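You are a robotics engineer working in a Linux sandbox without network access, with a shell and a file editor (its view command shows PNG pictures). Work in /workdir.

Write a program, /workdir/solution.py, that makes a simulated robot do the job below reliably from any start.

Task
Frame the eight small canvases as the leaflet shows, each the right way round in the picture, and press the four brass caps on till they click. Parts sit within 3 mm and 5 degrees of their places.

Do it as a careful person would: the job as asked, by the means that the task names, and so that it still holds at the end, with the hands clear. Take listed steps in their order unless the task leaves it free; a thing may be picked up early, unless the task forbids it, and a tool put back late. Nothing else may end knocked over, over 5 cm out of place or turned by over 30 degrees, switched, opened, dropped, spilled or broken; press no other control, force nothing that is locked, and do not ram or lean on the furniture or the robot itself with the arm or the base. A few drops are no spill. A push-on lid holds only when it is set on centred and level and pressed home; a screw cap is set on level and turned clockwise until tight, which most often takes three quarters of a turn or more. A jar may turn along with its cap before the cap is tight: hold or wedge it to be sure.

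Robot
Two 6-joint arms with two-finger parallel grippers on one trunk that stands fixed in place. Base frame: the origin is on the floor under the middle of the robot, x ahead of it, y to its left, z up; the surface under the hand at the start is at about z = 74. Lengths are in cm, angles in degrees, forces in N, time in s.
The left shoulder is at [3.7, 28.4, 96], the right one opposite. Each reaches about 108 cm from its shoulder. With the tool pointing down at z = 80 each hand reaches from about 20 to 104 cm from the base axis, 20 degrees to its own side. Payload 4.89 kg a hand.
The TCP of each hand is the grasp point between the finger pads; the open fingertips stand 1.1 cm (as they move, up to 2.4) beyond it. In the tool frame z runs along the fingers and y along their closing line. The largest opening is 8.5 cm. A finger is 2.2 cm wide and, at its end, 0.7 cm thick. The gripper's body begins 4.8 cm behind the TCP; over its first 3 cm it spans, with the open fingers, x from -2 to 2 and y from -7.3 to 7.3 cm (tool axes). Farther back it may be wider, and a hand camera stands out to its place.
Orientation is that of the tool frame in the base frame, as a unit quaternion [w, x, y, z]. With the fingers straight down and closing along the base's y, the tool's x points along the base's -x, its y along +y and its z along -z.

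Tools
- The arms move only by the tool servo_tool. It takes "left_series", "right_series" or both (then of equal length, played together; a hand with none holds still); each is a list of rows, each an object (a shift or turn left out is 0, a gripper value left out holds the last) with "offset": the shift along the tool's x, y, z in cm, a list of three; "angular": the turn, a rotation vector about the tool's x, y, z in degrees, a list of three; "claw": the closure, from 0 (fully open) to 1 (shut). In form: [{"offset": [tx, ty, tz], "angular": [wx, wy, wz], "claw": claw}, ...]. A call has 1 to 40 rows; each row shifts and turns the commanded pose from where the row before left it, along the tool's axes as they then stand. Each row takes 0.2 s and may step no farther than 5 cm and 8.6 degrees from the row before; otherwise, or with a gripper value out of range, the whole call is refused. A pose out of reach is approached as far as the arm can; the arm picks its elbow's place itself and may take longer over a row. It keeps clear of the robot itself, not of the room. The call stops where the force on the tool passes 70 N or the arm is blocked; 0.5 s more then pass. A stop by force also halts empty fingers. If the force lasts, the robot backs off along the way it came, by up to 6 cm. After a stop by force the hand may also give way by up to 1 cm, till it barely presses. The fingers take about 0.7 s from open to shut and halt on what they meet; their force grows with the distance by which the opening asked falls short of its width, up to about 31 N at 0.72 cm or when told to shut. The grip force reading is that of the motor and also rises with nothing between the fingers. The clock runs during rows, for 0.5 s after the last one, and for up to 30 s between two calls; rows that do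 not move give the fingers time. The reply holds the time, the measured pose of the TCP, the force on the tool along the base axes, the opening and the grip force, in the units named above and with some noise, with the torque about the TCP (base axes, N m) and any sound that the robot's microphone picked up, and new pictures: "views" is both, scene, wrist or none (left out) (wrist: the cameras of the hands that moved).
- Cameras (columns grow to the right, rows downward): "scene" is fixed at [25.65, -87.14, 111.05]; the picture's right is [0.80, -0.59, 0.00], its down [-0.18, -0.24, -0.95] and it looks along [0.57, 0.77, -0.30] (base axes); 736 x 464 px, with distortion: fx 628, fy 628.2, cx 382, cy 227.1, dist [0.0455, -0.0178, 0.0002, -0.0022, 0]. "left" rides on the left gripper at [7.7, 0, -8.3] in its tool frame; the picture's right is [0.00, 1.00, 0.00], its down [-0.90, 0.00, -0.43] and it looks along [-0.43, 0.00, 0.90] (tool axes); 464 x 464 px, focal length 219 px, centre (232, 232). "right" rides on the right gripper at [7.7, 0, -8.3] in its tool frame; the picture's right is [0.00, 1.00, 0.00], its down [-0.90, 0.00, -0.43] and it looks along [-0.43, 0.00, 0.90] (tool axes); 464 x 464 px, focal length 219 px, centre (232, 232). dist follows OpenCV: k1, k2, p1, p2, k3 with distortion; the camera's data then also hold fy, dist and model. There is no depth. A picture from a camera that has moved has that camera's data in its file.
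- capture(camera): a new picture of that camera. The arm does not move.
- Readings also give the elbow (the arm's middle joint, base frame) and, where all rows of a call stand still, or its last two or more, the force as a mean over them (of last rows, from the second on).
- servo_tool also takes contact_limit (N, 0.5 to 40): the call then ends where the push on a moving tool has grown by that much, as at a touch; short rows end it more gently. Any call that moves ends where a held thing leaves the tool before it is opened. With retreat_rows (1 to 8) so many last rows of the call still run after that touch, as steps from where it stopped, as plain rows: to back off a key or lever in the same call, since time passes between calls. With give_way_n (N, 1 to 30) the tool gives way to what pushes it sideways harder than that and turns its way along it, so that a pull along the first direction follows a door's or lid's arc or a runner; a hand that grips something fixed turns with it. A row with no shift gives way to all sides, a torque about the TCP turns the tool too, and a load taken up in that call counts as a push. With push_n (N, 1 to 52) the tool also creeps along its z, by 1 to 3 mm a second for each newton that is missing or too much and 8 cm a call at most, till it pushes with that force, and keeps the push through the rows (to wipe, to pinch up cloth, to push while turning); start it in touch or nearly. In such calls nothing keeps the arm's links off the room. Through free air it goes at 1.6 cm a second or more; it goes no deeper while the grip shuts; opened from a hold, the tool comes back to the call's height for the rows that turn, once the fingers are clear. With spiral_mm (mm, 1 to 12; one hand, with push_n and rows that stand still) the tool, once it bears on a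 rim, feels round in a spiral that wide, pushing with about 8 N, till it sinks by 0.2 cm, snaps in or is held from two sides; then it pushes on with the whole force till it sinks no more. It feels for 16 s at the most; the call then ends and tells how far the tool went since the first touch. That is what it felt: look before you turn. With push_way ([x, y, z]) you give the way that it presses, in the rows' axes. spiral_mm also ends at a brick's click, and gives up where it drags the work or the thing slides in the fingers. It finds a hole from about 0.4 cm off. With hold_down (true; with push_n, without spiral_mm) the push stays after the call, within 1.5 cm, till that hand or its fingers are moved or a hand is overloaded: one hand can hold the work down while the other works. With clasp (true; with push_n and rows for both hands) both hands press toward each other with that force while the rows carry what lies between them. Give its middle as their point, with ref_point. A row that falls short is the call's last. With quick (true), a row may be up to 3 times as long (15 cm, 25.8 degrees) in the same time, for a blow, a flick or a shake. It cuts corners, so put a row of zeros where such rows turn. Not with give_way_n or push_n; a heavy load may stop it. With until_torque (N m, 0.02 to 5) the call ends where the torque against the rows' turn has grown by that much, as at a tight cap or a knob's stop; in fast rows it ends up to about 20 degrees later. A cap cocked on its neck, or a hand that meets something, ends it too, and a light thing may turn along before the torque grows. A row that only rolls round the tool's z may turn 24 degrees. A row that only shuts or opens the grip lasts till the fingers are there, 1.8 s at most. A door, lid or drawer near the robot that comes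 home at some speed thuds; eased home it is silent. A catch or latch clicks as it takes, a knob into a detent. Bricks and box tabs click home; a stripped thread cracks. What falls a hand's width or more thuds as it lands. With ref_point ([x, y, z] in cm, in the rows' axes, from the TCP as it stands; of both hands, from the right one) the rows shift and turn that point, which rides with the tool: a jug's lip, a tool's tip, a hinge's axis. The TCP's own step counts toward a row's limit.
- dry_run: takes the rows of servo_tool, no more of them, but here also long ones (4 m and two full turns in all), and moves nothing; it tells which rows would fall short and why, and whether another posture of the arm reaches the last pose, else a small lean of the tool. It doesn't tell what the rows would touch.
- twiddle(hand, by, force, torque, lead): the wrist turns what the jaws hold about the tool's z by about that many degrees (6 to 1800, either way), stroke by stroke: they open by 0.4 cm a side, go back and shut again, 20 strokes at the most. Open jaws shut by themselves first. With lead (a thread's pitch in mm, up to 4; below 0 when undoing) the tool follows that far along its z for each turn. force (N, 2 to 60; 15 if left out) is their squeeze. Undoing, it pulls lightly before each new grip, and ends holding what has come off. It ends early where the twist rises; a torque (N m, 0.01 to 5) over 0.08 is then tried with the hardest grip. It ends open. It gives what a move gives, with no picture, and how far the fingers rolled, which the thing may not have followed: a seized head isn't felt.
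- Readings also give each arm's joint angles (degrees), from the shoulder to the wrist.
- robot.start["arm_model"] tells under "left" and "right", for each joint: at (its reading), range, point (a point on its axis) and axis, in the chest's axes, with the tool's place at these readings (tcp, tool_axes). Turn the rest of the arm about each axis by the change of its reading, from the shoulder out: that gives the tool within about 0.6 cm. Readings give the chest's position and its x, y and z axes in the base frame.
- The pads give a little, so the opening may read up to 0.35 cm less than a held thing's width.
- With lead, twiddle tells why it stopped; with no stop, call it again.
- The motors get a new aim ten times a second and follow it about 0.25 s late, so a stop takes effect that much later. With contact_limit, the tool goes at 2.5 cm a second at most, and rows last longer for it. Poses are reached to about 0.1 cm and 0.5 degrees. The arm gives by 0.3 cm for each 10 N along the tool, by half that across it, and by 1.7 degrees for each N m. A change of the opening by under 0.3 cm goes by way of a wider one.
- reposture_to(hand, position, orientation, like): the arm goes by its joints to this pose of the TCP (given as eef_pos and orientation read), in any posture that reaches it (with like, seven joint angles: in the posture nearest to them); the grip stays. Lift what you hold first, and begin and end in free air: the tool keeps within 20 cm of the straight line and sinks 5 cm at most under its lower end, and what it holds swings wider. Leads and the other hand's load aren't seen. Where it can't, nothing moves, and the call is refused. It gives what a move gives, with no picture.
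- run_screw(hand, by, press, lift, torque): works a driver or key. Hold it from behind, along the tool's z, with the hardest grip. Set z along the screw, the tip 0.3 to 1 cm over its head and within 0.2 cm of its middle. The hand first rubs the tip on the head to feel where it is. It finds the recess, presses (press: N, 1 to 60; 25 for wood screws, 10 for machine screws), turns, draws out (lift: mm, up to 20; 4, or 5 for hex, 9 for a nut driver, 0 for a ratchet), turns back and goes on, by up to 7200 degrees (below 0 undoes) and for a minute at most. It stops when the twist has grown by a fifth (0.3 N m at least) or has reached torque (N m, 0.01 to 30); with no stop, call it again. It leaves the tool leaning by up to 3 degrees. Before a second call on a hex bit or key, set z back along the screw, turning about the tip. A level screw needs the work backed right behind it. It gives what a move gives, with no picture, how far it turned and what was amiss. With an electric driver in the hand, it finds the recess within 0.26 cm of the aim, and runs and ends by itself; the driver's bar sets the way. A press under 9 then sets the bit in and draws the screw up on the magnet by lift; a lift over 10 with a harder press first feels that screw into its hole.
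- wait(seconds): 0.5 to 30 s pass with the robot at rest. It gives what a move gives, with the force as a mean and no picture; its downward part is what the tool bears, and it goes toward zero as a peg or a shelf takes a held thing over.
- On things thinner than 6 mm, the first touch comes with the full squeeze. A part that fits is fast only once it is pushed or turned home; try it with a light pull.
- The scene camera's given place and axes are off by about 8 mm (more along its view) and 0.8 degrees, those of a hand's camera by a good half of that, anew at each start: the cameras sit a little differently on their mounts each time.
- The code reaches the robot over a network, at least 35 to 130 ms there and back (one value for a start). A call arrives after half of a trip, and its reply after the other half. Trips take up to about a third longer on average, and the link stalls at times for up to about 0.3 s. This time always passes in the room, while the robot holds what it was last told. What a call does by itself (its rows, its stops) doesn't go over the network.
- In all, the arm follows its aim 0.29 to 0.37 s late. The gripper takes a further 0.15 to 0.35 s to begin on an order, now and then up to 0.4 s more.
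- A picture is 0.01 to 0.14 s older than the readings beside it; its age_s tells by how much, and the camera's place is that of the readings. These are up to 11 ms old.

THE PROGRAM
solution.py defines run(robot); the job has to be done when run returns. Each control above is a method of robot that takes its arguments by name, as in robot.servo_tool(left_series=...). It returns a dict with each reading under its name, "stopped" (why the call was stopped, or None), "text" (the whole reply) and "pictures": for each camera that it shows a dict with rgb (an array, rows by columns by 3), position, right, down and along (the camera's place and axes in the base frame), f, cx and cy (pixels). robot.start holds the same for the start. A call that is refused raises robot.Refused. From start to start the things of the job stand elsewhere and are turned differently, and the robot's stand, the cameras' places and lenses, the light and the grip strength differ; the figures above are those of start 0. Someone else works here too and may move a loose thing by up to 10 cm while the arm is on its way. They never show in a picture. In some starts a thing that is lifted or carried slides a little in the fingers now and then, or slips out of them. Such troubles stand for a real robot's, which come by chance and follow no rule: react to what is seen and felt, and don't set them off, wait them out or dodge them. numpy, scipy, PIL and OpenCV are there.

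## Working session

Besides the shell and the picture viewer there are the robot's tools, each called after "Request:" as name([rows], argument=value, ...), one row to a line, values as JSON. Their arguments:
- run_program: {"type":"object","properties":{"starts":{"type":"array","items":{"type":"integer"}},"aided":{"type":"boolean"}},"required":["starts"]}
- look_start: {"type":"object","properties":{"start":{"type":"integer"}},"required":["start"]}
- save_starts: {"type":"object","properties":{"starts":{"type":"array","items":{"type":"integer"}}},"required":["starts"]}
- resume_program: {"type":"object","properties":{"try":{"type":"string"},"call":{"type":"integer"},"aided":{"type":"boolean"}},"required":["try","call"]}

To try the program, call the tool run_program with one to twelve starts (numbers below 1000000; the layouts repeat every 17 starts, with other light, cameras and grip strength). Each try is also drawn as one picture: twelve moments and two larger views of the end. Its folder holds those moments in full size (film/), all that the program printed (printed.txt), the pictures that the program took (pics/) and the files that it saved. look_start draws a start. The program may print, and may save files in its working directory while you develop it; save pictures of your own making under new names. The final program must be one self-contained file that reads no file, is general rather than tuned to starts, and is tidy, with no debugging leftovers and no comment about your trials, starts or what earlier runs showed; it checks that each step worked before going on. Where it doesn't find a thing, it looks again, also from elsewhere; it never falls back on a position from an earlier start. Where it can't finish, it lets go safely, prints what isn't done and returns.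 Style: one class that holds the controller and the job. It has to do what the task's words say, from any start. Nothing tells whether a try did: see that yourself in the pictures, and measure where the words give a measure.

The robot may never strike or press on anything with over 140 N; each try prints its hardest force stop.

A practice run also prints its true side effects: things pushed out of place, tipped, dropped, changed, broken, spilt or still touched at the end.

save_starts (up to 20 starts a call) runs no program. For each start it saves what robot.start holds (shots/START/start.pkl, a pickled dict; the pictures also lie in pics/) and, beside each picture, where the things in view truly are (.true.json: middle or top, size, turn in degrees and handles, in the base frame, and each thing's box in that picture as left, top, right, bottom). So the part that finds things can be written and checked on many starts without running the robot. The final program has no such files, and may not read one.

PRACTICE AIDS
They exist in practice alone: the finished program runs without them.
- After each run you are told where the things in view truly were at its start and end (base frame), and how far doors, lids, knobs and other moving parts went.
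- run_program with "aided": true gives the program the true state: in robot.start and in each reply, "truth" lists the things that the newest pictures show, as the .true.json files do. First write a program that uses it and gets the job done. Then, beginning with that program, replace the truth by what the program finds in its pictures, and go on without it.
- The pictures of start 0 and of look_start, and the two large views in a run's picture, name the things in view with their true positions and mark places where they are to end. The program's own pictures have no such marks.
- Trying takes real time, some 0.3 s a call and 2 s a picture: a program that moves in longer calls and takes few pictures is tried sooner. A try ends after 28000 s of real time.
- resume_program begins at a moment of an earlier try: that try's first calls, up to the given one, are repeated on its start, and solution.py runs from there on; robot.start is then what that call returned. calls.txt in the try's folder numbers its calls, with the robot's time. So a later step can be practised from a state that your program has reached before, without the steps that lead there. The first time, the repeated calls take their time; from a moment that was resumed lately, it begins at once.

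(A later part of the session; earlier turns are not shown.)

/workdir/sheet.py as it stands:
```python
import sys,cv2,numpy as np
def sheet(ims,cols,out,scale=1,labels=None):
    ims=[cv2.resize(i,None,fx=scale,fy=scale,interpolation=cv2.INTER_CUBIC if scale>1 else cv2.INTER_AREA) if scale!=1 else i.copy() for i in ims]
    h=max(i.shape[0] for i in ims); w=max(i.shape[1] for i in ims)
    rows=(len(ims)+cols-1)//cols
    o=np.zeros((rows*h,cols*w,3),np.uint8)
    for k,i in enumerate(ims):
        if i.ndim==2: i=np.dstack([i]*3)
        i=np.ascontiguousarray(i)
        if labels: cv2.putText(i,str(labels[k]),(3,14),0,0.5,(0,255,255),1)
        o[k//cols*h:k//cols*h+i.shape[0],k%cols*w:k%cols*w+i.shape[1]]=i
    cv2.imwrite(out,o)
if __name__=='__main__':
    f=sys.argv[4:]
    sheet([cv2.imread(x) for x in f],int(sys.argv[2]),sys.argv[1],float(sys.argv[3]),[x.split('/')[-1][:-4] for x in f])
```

View /workdir/start0/pics/000_scene.png

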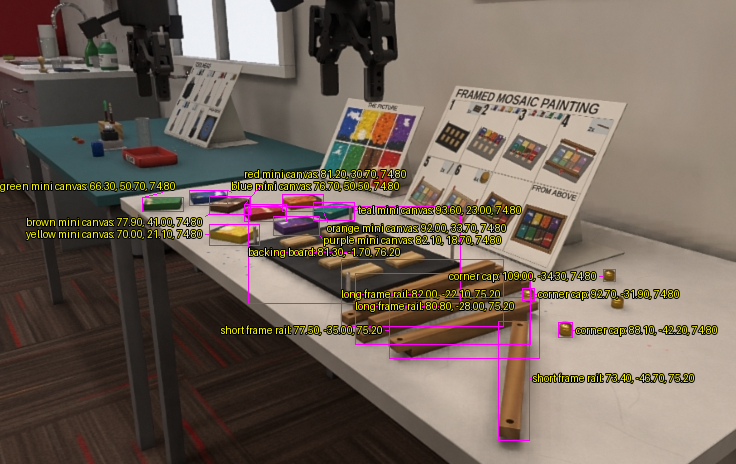

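```bash
cd /workdir && cat > lay.py <<'E'
import json,glob,numpy as np,cv2
from sheet import sheet
ims=[]
for s in range(17):
    T={}
    for f in glob.glob(f'shots/{s}/pics/*.true.json'):
        d=json.load(open(f))
        d=d if isinstance(d,list) else d.get('things',d)
        for t in d: T[(t['name'],tuple(t['centre']))]=t
    im=np.full((300,620,3),255,np.uint8)
    P=lambda x,y:(int((75-y)*4.4),int((120-x)*4.4))
    cv2.line(im,P(60,80),P(60,-80),(0,0,0),1)
    for by in(42,-42): cv2.circle(im,P(6,by),int(92.7*4.4),(200,200,200),1)
    for (n,c),t in T.items():
        a=np.radians(t['yaw']);R=np.array([[np.cos(a),-np.sin(a)],[np.sin(a),np.cos(a)]])
        q=[P(*(np.array(c[:2])+R@np.array([i*t['size'][0]/2,j*t['size'][1]/2]))) for i,j in((1,1),(1,-1),(-1,-1),(-1,1))]
        col=(255,0,0) if 'canvas' in n else (0,100,200) if 'rail' in n else (0,0,0) if 'board' in n else (0,0,255)
        cv2.polylines(im,[np.array(q)],True,col,1)
    ims.append(im)
    if s==0: print(list(T.values())[:2], set(n for n,c in T))
sheet(ims,3,'v/lay.png',1,list(range(17)))
E
python lay.py; ls shots/0 shots/0/pics
```

```text
[{'name': 'backing board', 'centre': [81.3, -1.7, 76.2], 'size': [30.9, 23.1, 4.4], 'yaw': -88.0, 'tilt': 0, 'foot_top_z': [74.0, 78.4], 'box': [18, 240, 208, 342]}, {'name': 'blue mini canvas', 'centre': [76.7, 50.5, 74.8], 'size': [5.1, 7.6, 1.6], 'yaw': -102.0, 'tilt': 0, 'foot_top_z': [74.0, 75.6], 'box': [364, 252, 412, 292]}] {'orange mini canvas', 'short frame rail', 'long frame rail', 'teal mini canvas', 'blue mini canvas', 'corner cap', 'backing board', 'green mini canvas', 'yellow mini canvas', 'brown mini canvas', 'purple mini canvas', 'red mini canvas'}
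shots/0:
pics
start.pkl

shots/0/pics:
000_left.json
000_left.png
000_left.true.json
000_right.json
000_right.png
000_right.true.json
000_scene.json
000_scene.png
000_scene.true.json
```

View /workdir/v/lay.png

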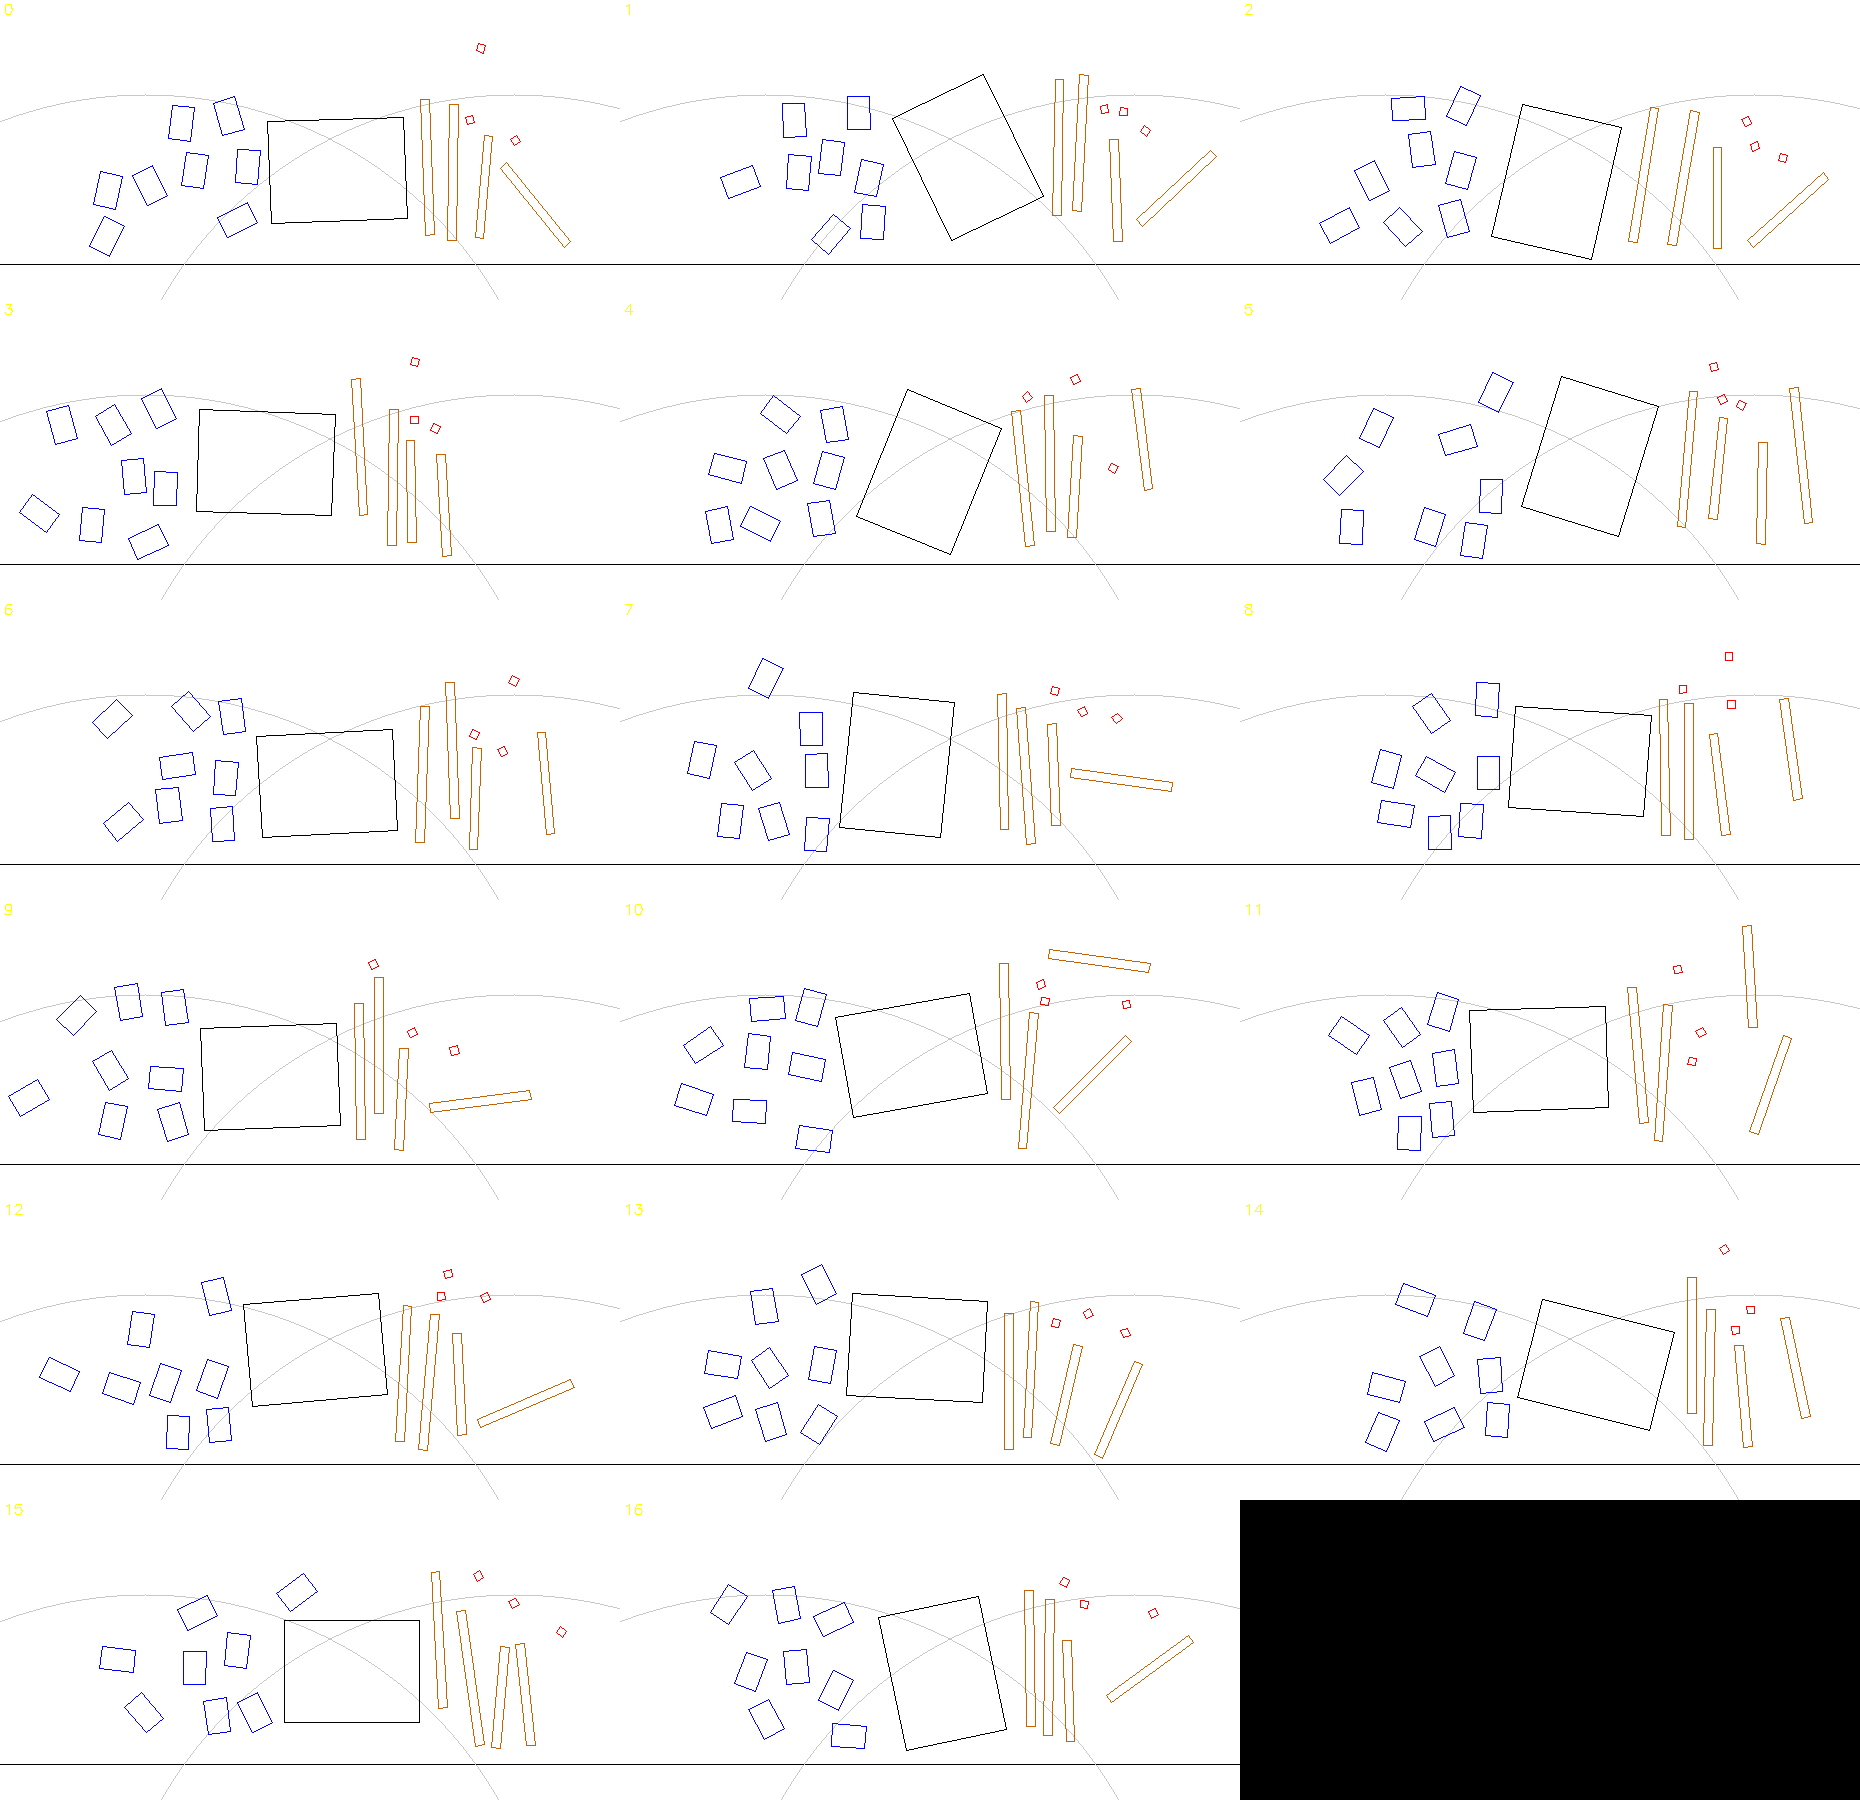

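```bash
cd /workdir && cat > t1.py <<'E'
import pickle,cv2,numpy as np
from sheet import sheet
ims=[];lab=[]
for s in (0,7,10):
    S=pickle.load(open(f'runs/008_start{s}/shots.pkl','rb'))
    for i in (1,3,15,17):
        ims.append(S[i]['rgb'][...,::-1]);lab.append(f'{s}:{i}')
sheet(ims,4,'v/a.png',1,lab)
S=pickle.load(open(f'shots/0/start.pkl','rb'))
print(S['arm_model']['left'])
print(S['arm_model']['right'])
E
python t1.py
```

```text
{'at': [9.67, 9.64, 0.0, 97.69, 107.36, 89.98, 9.68], 'range': [[-170.0, 170.0], [-95.0, 112.0], [0.0, 0.0], [2.0, 164.0], [-66.0, 273.0], [-170.0, 170.0], [-175.0, 175.0]], 'point': [[6.0, 42.0, 0.0], [3.68, 28.4, 0.0], [3.68, 28.4, 0.0], [12.9, 40.11, 41.9], [49.79, 33.83, 30.22], [47.65, 21.31, 30.22], [57.52, 19.62, 20.22]], 'axis': [[0.0, 0.0, -1.0], [0.168, 0.9858, 0.0], [0.0, 0.0, 0.0], [0.168, 0.9858, 0.0], [-0.168, -0.9858, 0.0], [0.9858, -0.168, 0.0004], [-0.0004, 0.0004, 1.0]], 'slides': [False, False, False, False, False, False, False], 'tcp': [57.52, 19.62, 6.02], 'tool_axes': [[-1.0, -0.0002, -0.0004], [-0.0002, 1.0, -0.0004], [0.0004, -0.0004, -1.0]]}
{'at': [3.37, 17.62, 0.0, 82.71, 100.33, 90.0, 3.36], 'range': [[-170.0, 170.0], [-95.0, 112.0], [0.0, 0.0], [2.0, 164.0], [-66.0, 273.0], [-170.0, 170.0], [-175.0, 175.0]], 'point': [[6.0, -42.0, 0.0], [5.19, -28.22, 0.0], [5.19, -28.22, 0.0], [18.8, -40.55, 40.51], [57.3, -38.28, 33.48], [56.55, -25.6, 33.48], [66.54, -25.02, 23.48]], 'axis': [[0.0, 0.0, 1.0], [-0.0587, 0.9983, 0.0], [0.0, 0.0, 0.0], [-0.0587, 0.9983, 0.0], [0.0587, -0.9983, 0.0], [-0.9983, -0.0587, 0.0], [0.0, 0.0, -1.0]], 'slides': [False, False, False, False, False, False, False], 'tcp': [66.54, -25.02, 9.27], 'tool_axes': [[-1.0, -0.0001, 0.0], [-0.0001, 1.0, 0.0], [0.0, 0.0, -1.0]]}
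```

View /workdir/v/a.png

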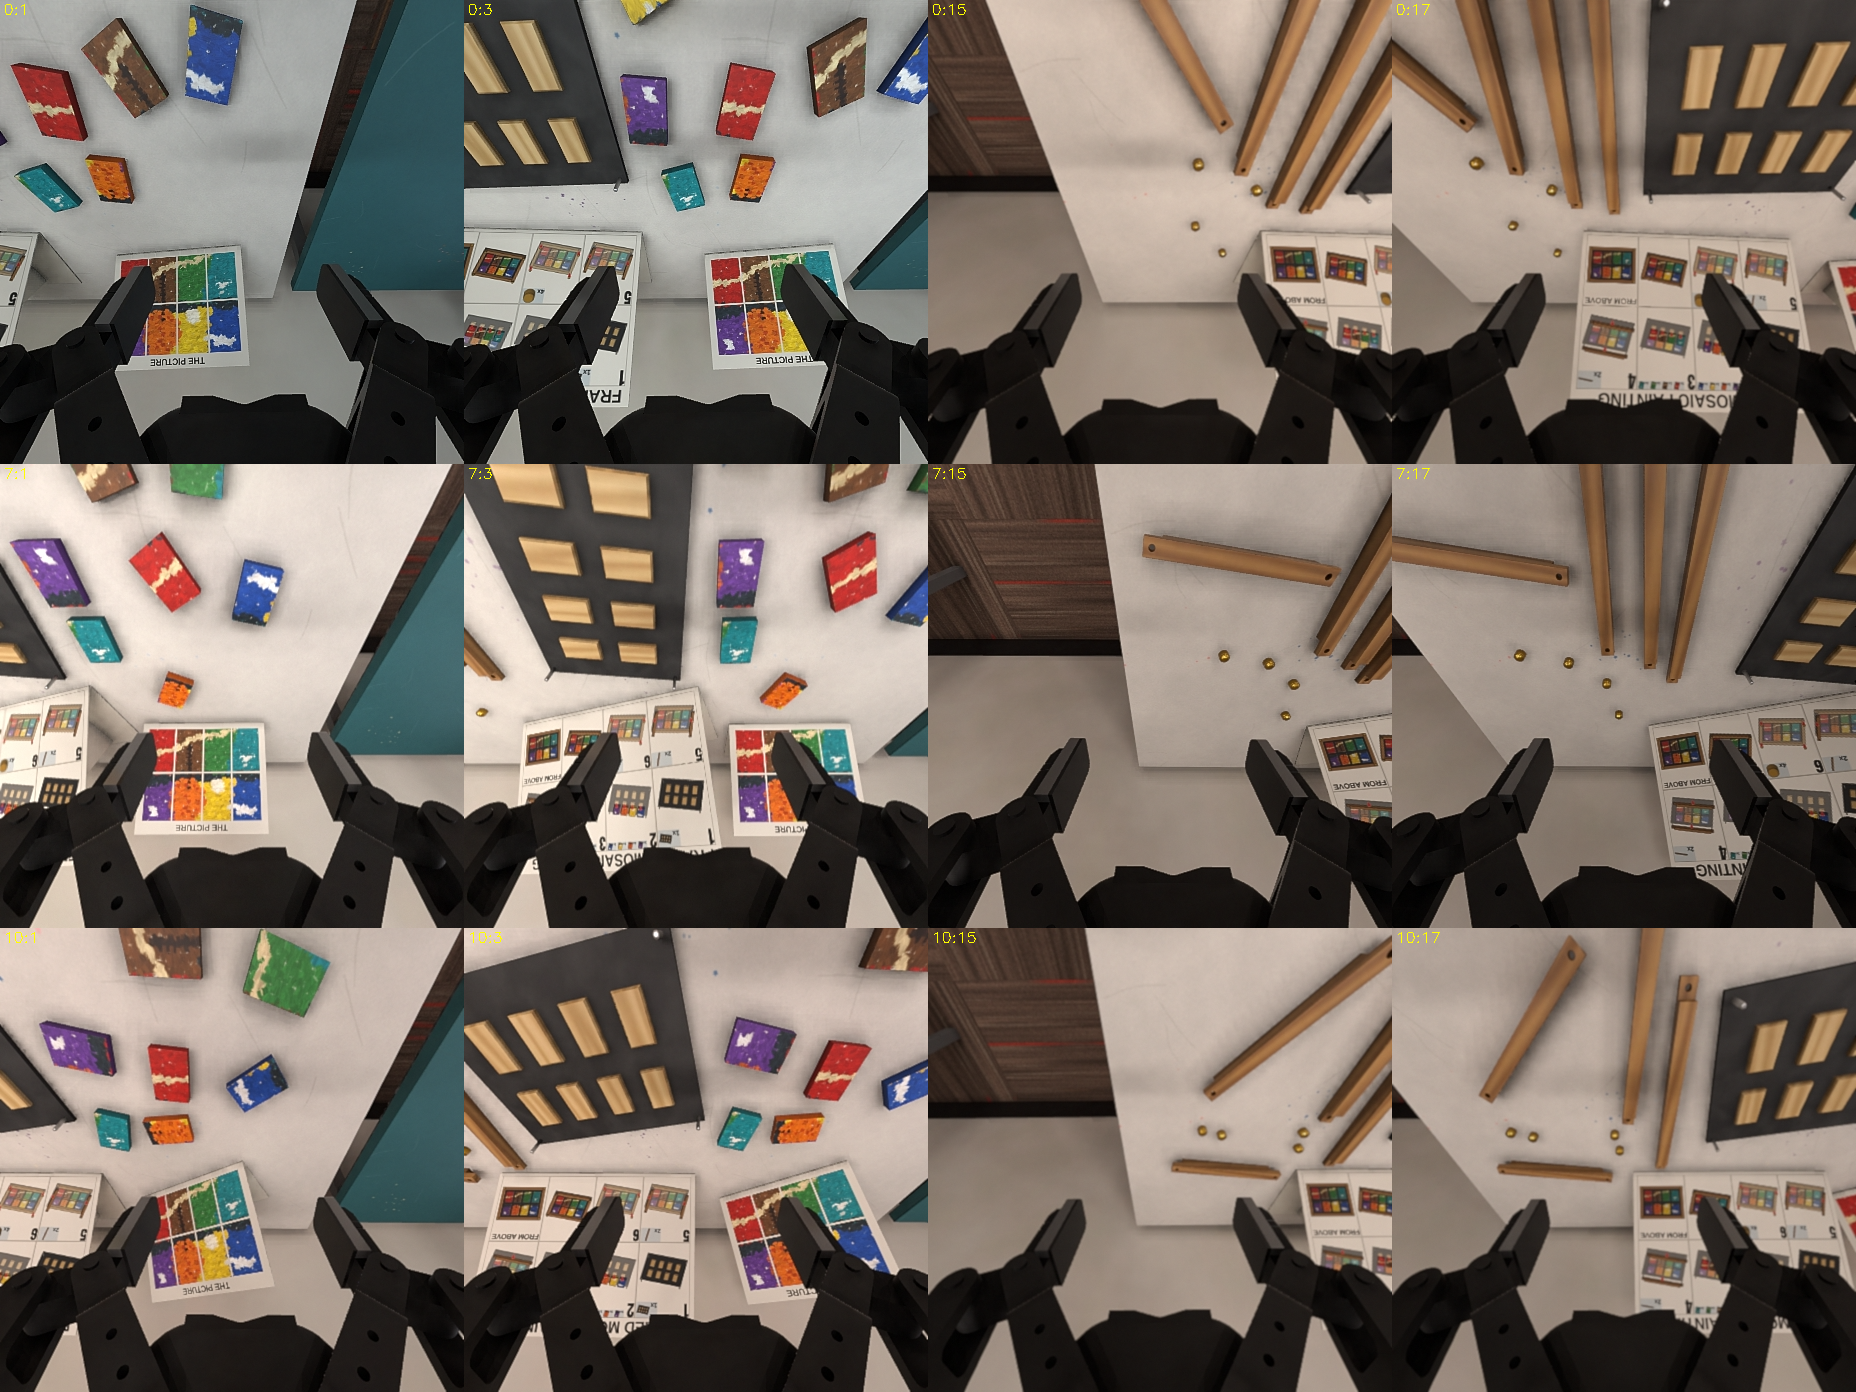

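```bash
cd /workdir && cat > t2.py <<'E'
import pickle,numpy as np
from scipy.spatial.transform import Rotation as Rot
np.set_printoptions(precision=3,suppress=True,linewidth=160)
for s in (0,7):
    S=pickle.load(open(f'runs/008_start{s}/shots.pkl','rb'))
    for h in('left','right'):
        O=[];A=[]
        for v in S:
            if v['cam']!=h: continue
            C=np.array([v['right'],v['down'],v['along']]).T
            O.append(C.T@(v['tcp']-np.array(v['position']))); A.append(Rot.from_matrix(v['R'].T@C))
        O=np.array(O);A=Rot.concatenate(A);m=A.mean()
        print(s,h,O.mean(0),O.std(0),np.degrees((m.inv()*A).as_rotvec()).std(0)); print(m.as_matrix().T.ravel())
    print({k:v for k,v in S[0].items() if k not in('rgb','truth')})
print((O-O.mean(0)).T)
E
python t2.py; cat runs/008_start0/calls.txt | head -8; ls runs/005_start0 runs/007_start0
```

```text
0 left [-0.02   3.366 10.812] [0.026 0.028 0.012] [0.055 0.044 0.056]
[-0.001  1.     0.    -0.902 -0.001 -0.431 -0.431 -0.001  0.902]
0 right [ 0.056  3.375 10.699] [0.065 0.045 0.023] [0.058 0.043 0.041]
[-0.001  1.    -0.    -0.902 -0.001 -0.431 -0.431 -0.     0.902]
{'position': array([ 62.18,  53.08, 108.3 ]), 'right': array([ 0.001,  1.   , -0.   ]), 'down': array([ 0.902, -0.001,  0.431]), 'along': array([ 0.431, -0.001, -0.902]), 'f': 218.8, 'cx': 232.0, 'cy': 232.0, 'age_s': 0.114, 'cam': 'left', 'tcp': array([69.87, 53.05, 99.99]), 'R': array([[-1.,  0.,  0.],
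       [ 0.,  1.,  0.],
       [ 0.,  0., -1.]]), 'gap': 8.53}
7 left [ 0.023  3.35  10.788] [0.026 0.029 0.016] [0.048 0.047 0.044]
[-0.001  1.     0.    -0.903 -0.001 -0.43  -0.43  -0.001  0.903]
7 right [ 0.044  3.453 10.765] [0.036 0.063 0.031] [0.06  0.053 0.052]
[-0.001  1.     0.001 -0.903 -0.001 -0.43  -0.43  -0.001  0.903]
{'position': array([ 62.44,  52.89, 108.48]), 'right': array([ 0.001,  1.   , -0.001]), 'down': array([ 0.903, -0.001,  0.43 ]), 'along': array([ 0.43 , -0.002, -0.903]), 'f': 218.8, 'cx': 232.0, 'cy': 232.0, 'age_s': 0.034, 'cam': 'left', 'tcp': array([ 70.08,  52.89, 100.17]), 'R': array([[-1.,  0.,  0.],
       [ 0.,  1.,  0.],
       [ 0.,  0., -1.]]), 'gap': 8.5}
[[-0.031 -0.002 -0.058 -0.025 -0.032 -0.048 -0.031  0.022  0.045  0.015  0.04   0.034  0.05   0.021]
 [ 0.043  0.046  0.032  0.025  0.06   0.036  0.046  0.016 -0.125 -0.156 -0.015 -0.038  0.013  0.017]
 [-0.009  0.042 -0.034  0.072  0.008 -0.014  0.03   0.017 -0.044 -0.026 -0.012 -0.037  0.003  0.003]]
1 2.0 s servo_tool
2 3.8 s servo_tool
3 5.3 s servo_tool
4 7.1 s servo_tool
5 9.7 s servo_tool
6 11.4 s servo_tool
7 14.0 s servo_tool
8 15.8 s servo_tool
runs/005_start0:
calls.txt
film
film.png
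pics
printed.txt
shots.pkl
solution.py

runs/007_start0:
calls.txt
film
film.png
pics
printed.txt
shots.pkl
solution.py
```

```bash
cd /workdir && cat > t3.py <<'E'
import pickle,cv2,numpy as np
from sheet import sheet
ims=[];lab=[]
for r in ('005','006','007'):
    S=pickle.load(open(f'runs/{r}_start0/shots.pkl','rb'))
    print(r,[(i,round(v.get('gap',-1),1)) for i,v in enumerate(S)])
    for i,v in enumerate(S):
        if v['cam']!='scene': ims.append(v['rgb'][...,::-1]);lab.append(f'{r}:{i} g{v["gap"]}')
sheet(ims[:24],6,'v/a.png',.66,lab)
E
python t3.py
```

```text
005 [(0, 6.5), (1, 6.5), (2, 5.1), (3, 5.1), (4, 5.1), (5, 5.1), (6, 5.1), (7, 5.1), (8, 5.1), (9, 5.1), (10, 5.1), (11, 5.1), (12, 5.1), (13, 5.1), (14, 3.4), (15, 4.5)]
006 [(0, 3.6), (1, 3.6), (2, 2.0), (3, 2.0), (4, 2.0), (5, 2.0), (6, 2.0), (7, 2.0), (8, 2.0), (9, 2.0), (10, 2.0), (11, 2.6), (12, 3.6), (13, 3.6), (14, 0.0), (15, 0.0), (16, 0.0), (17, 0.0), (18, 2.6), (19, 3.6), (20, 3.6), (21, 2.0), (22, 2.0), (23, 2.0), (24, 2.0), (25, 2.6)]
007 [(0, 3.6), (1, 3.6), (2, 3.6), (3, 2.0), (4, 2.0), (5, 2.0), (6, 2.0), (7, 2.0), (8, 2.0), (9, 2.0), (10, 2.6), (11, 3.6), (12, 3.6), (13, 2.0), (14, 2.0), (15, 2.0), (16, 2.0), (17, 2.6), (18, 3.4), (19, 3.4), (20, 1.7), (21, 1.7), (22, 1.7), (23, 1.7), (24, 1.6), (25, 1.6), (26, 1.6), (27, 1.6), (28, 1.6), (29, 2.6)]
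```

View /workdir/v/a.png

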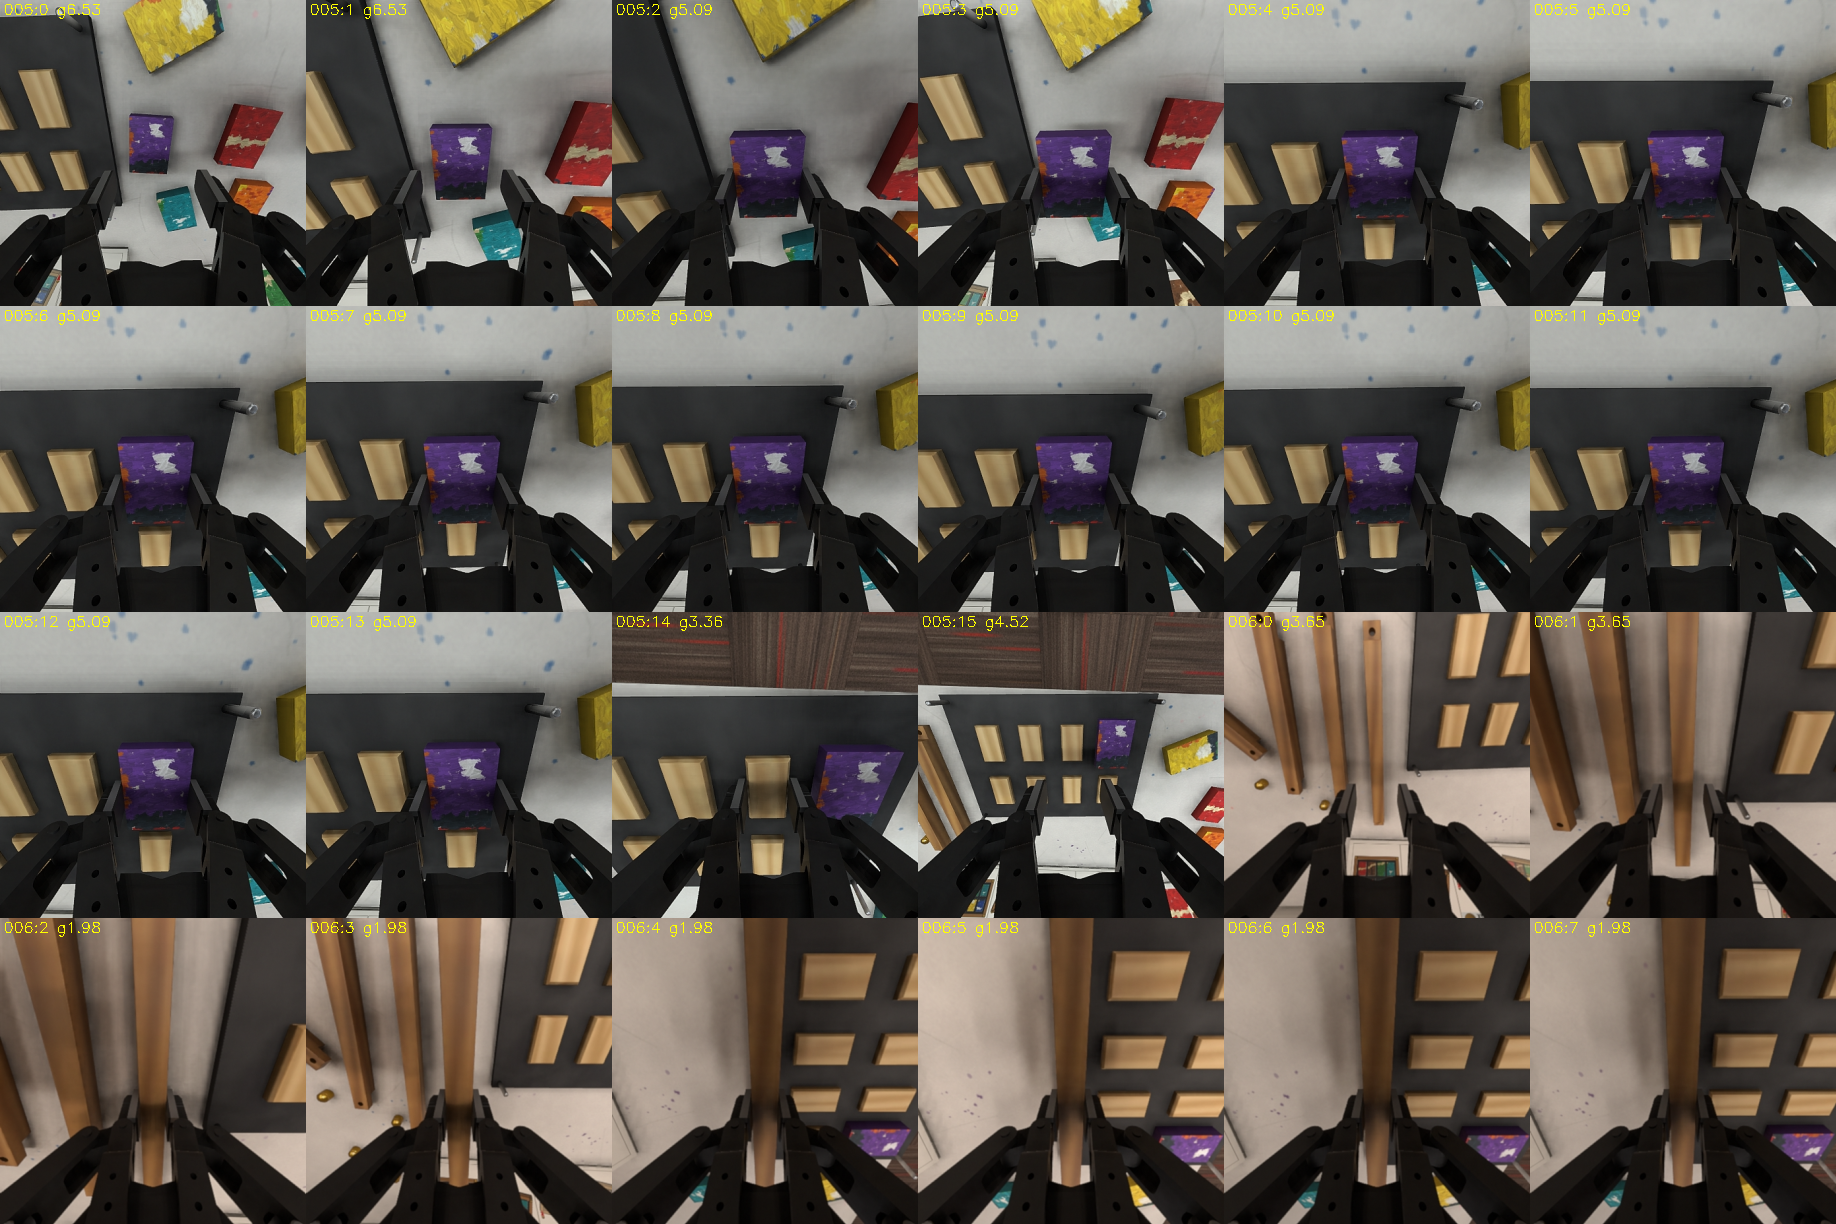

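```bash
cd /workdir && cat > t3.py <<'E'
import pickle,cv2,numpy as np
from sheet import sheet
S=pickle.load(open(f'runs/007_start0/shots.pkl','rb'))
ims=[S[i]['rgb'][...,::-1] for i in (2,5,13,15)]+[cv2.resize(S[i]['rgb'][220:400,142:322,::-1],(464,464),interpolation=cv2.INTER_CUBIC) for i in (19,21,22,29)]
sheet(ims,4,'v/a.png',1)
E
python t3.py
```

```text
(no output)
```

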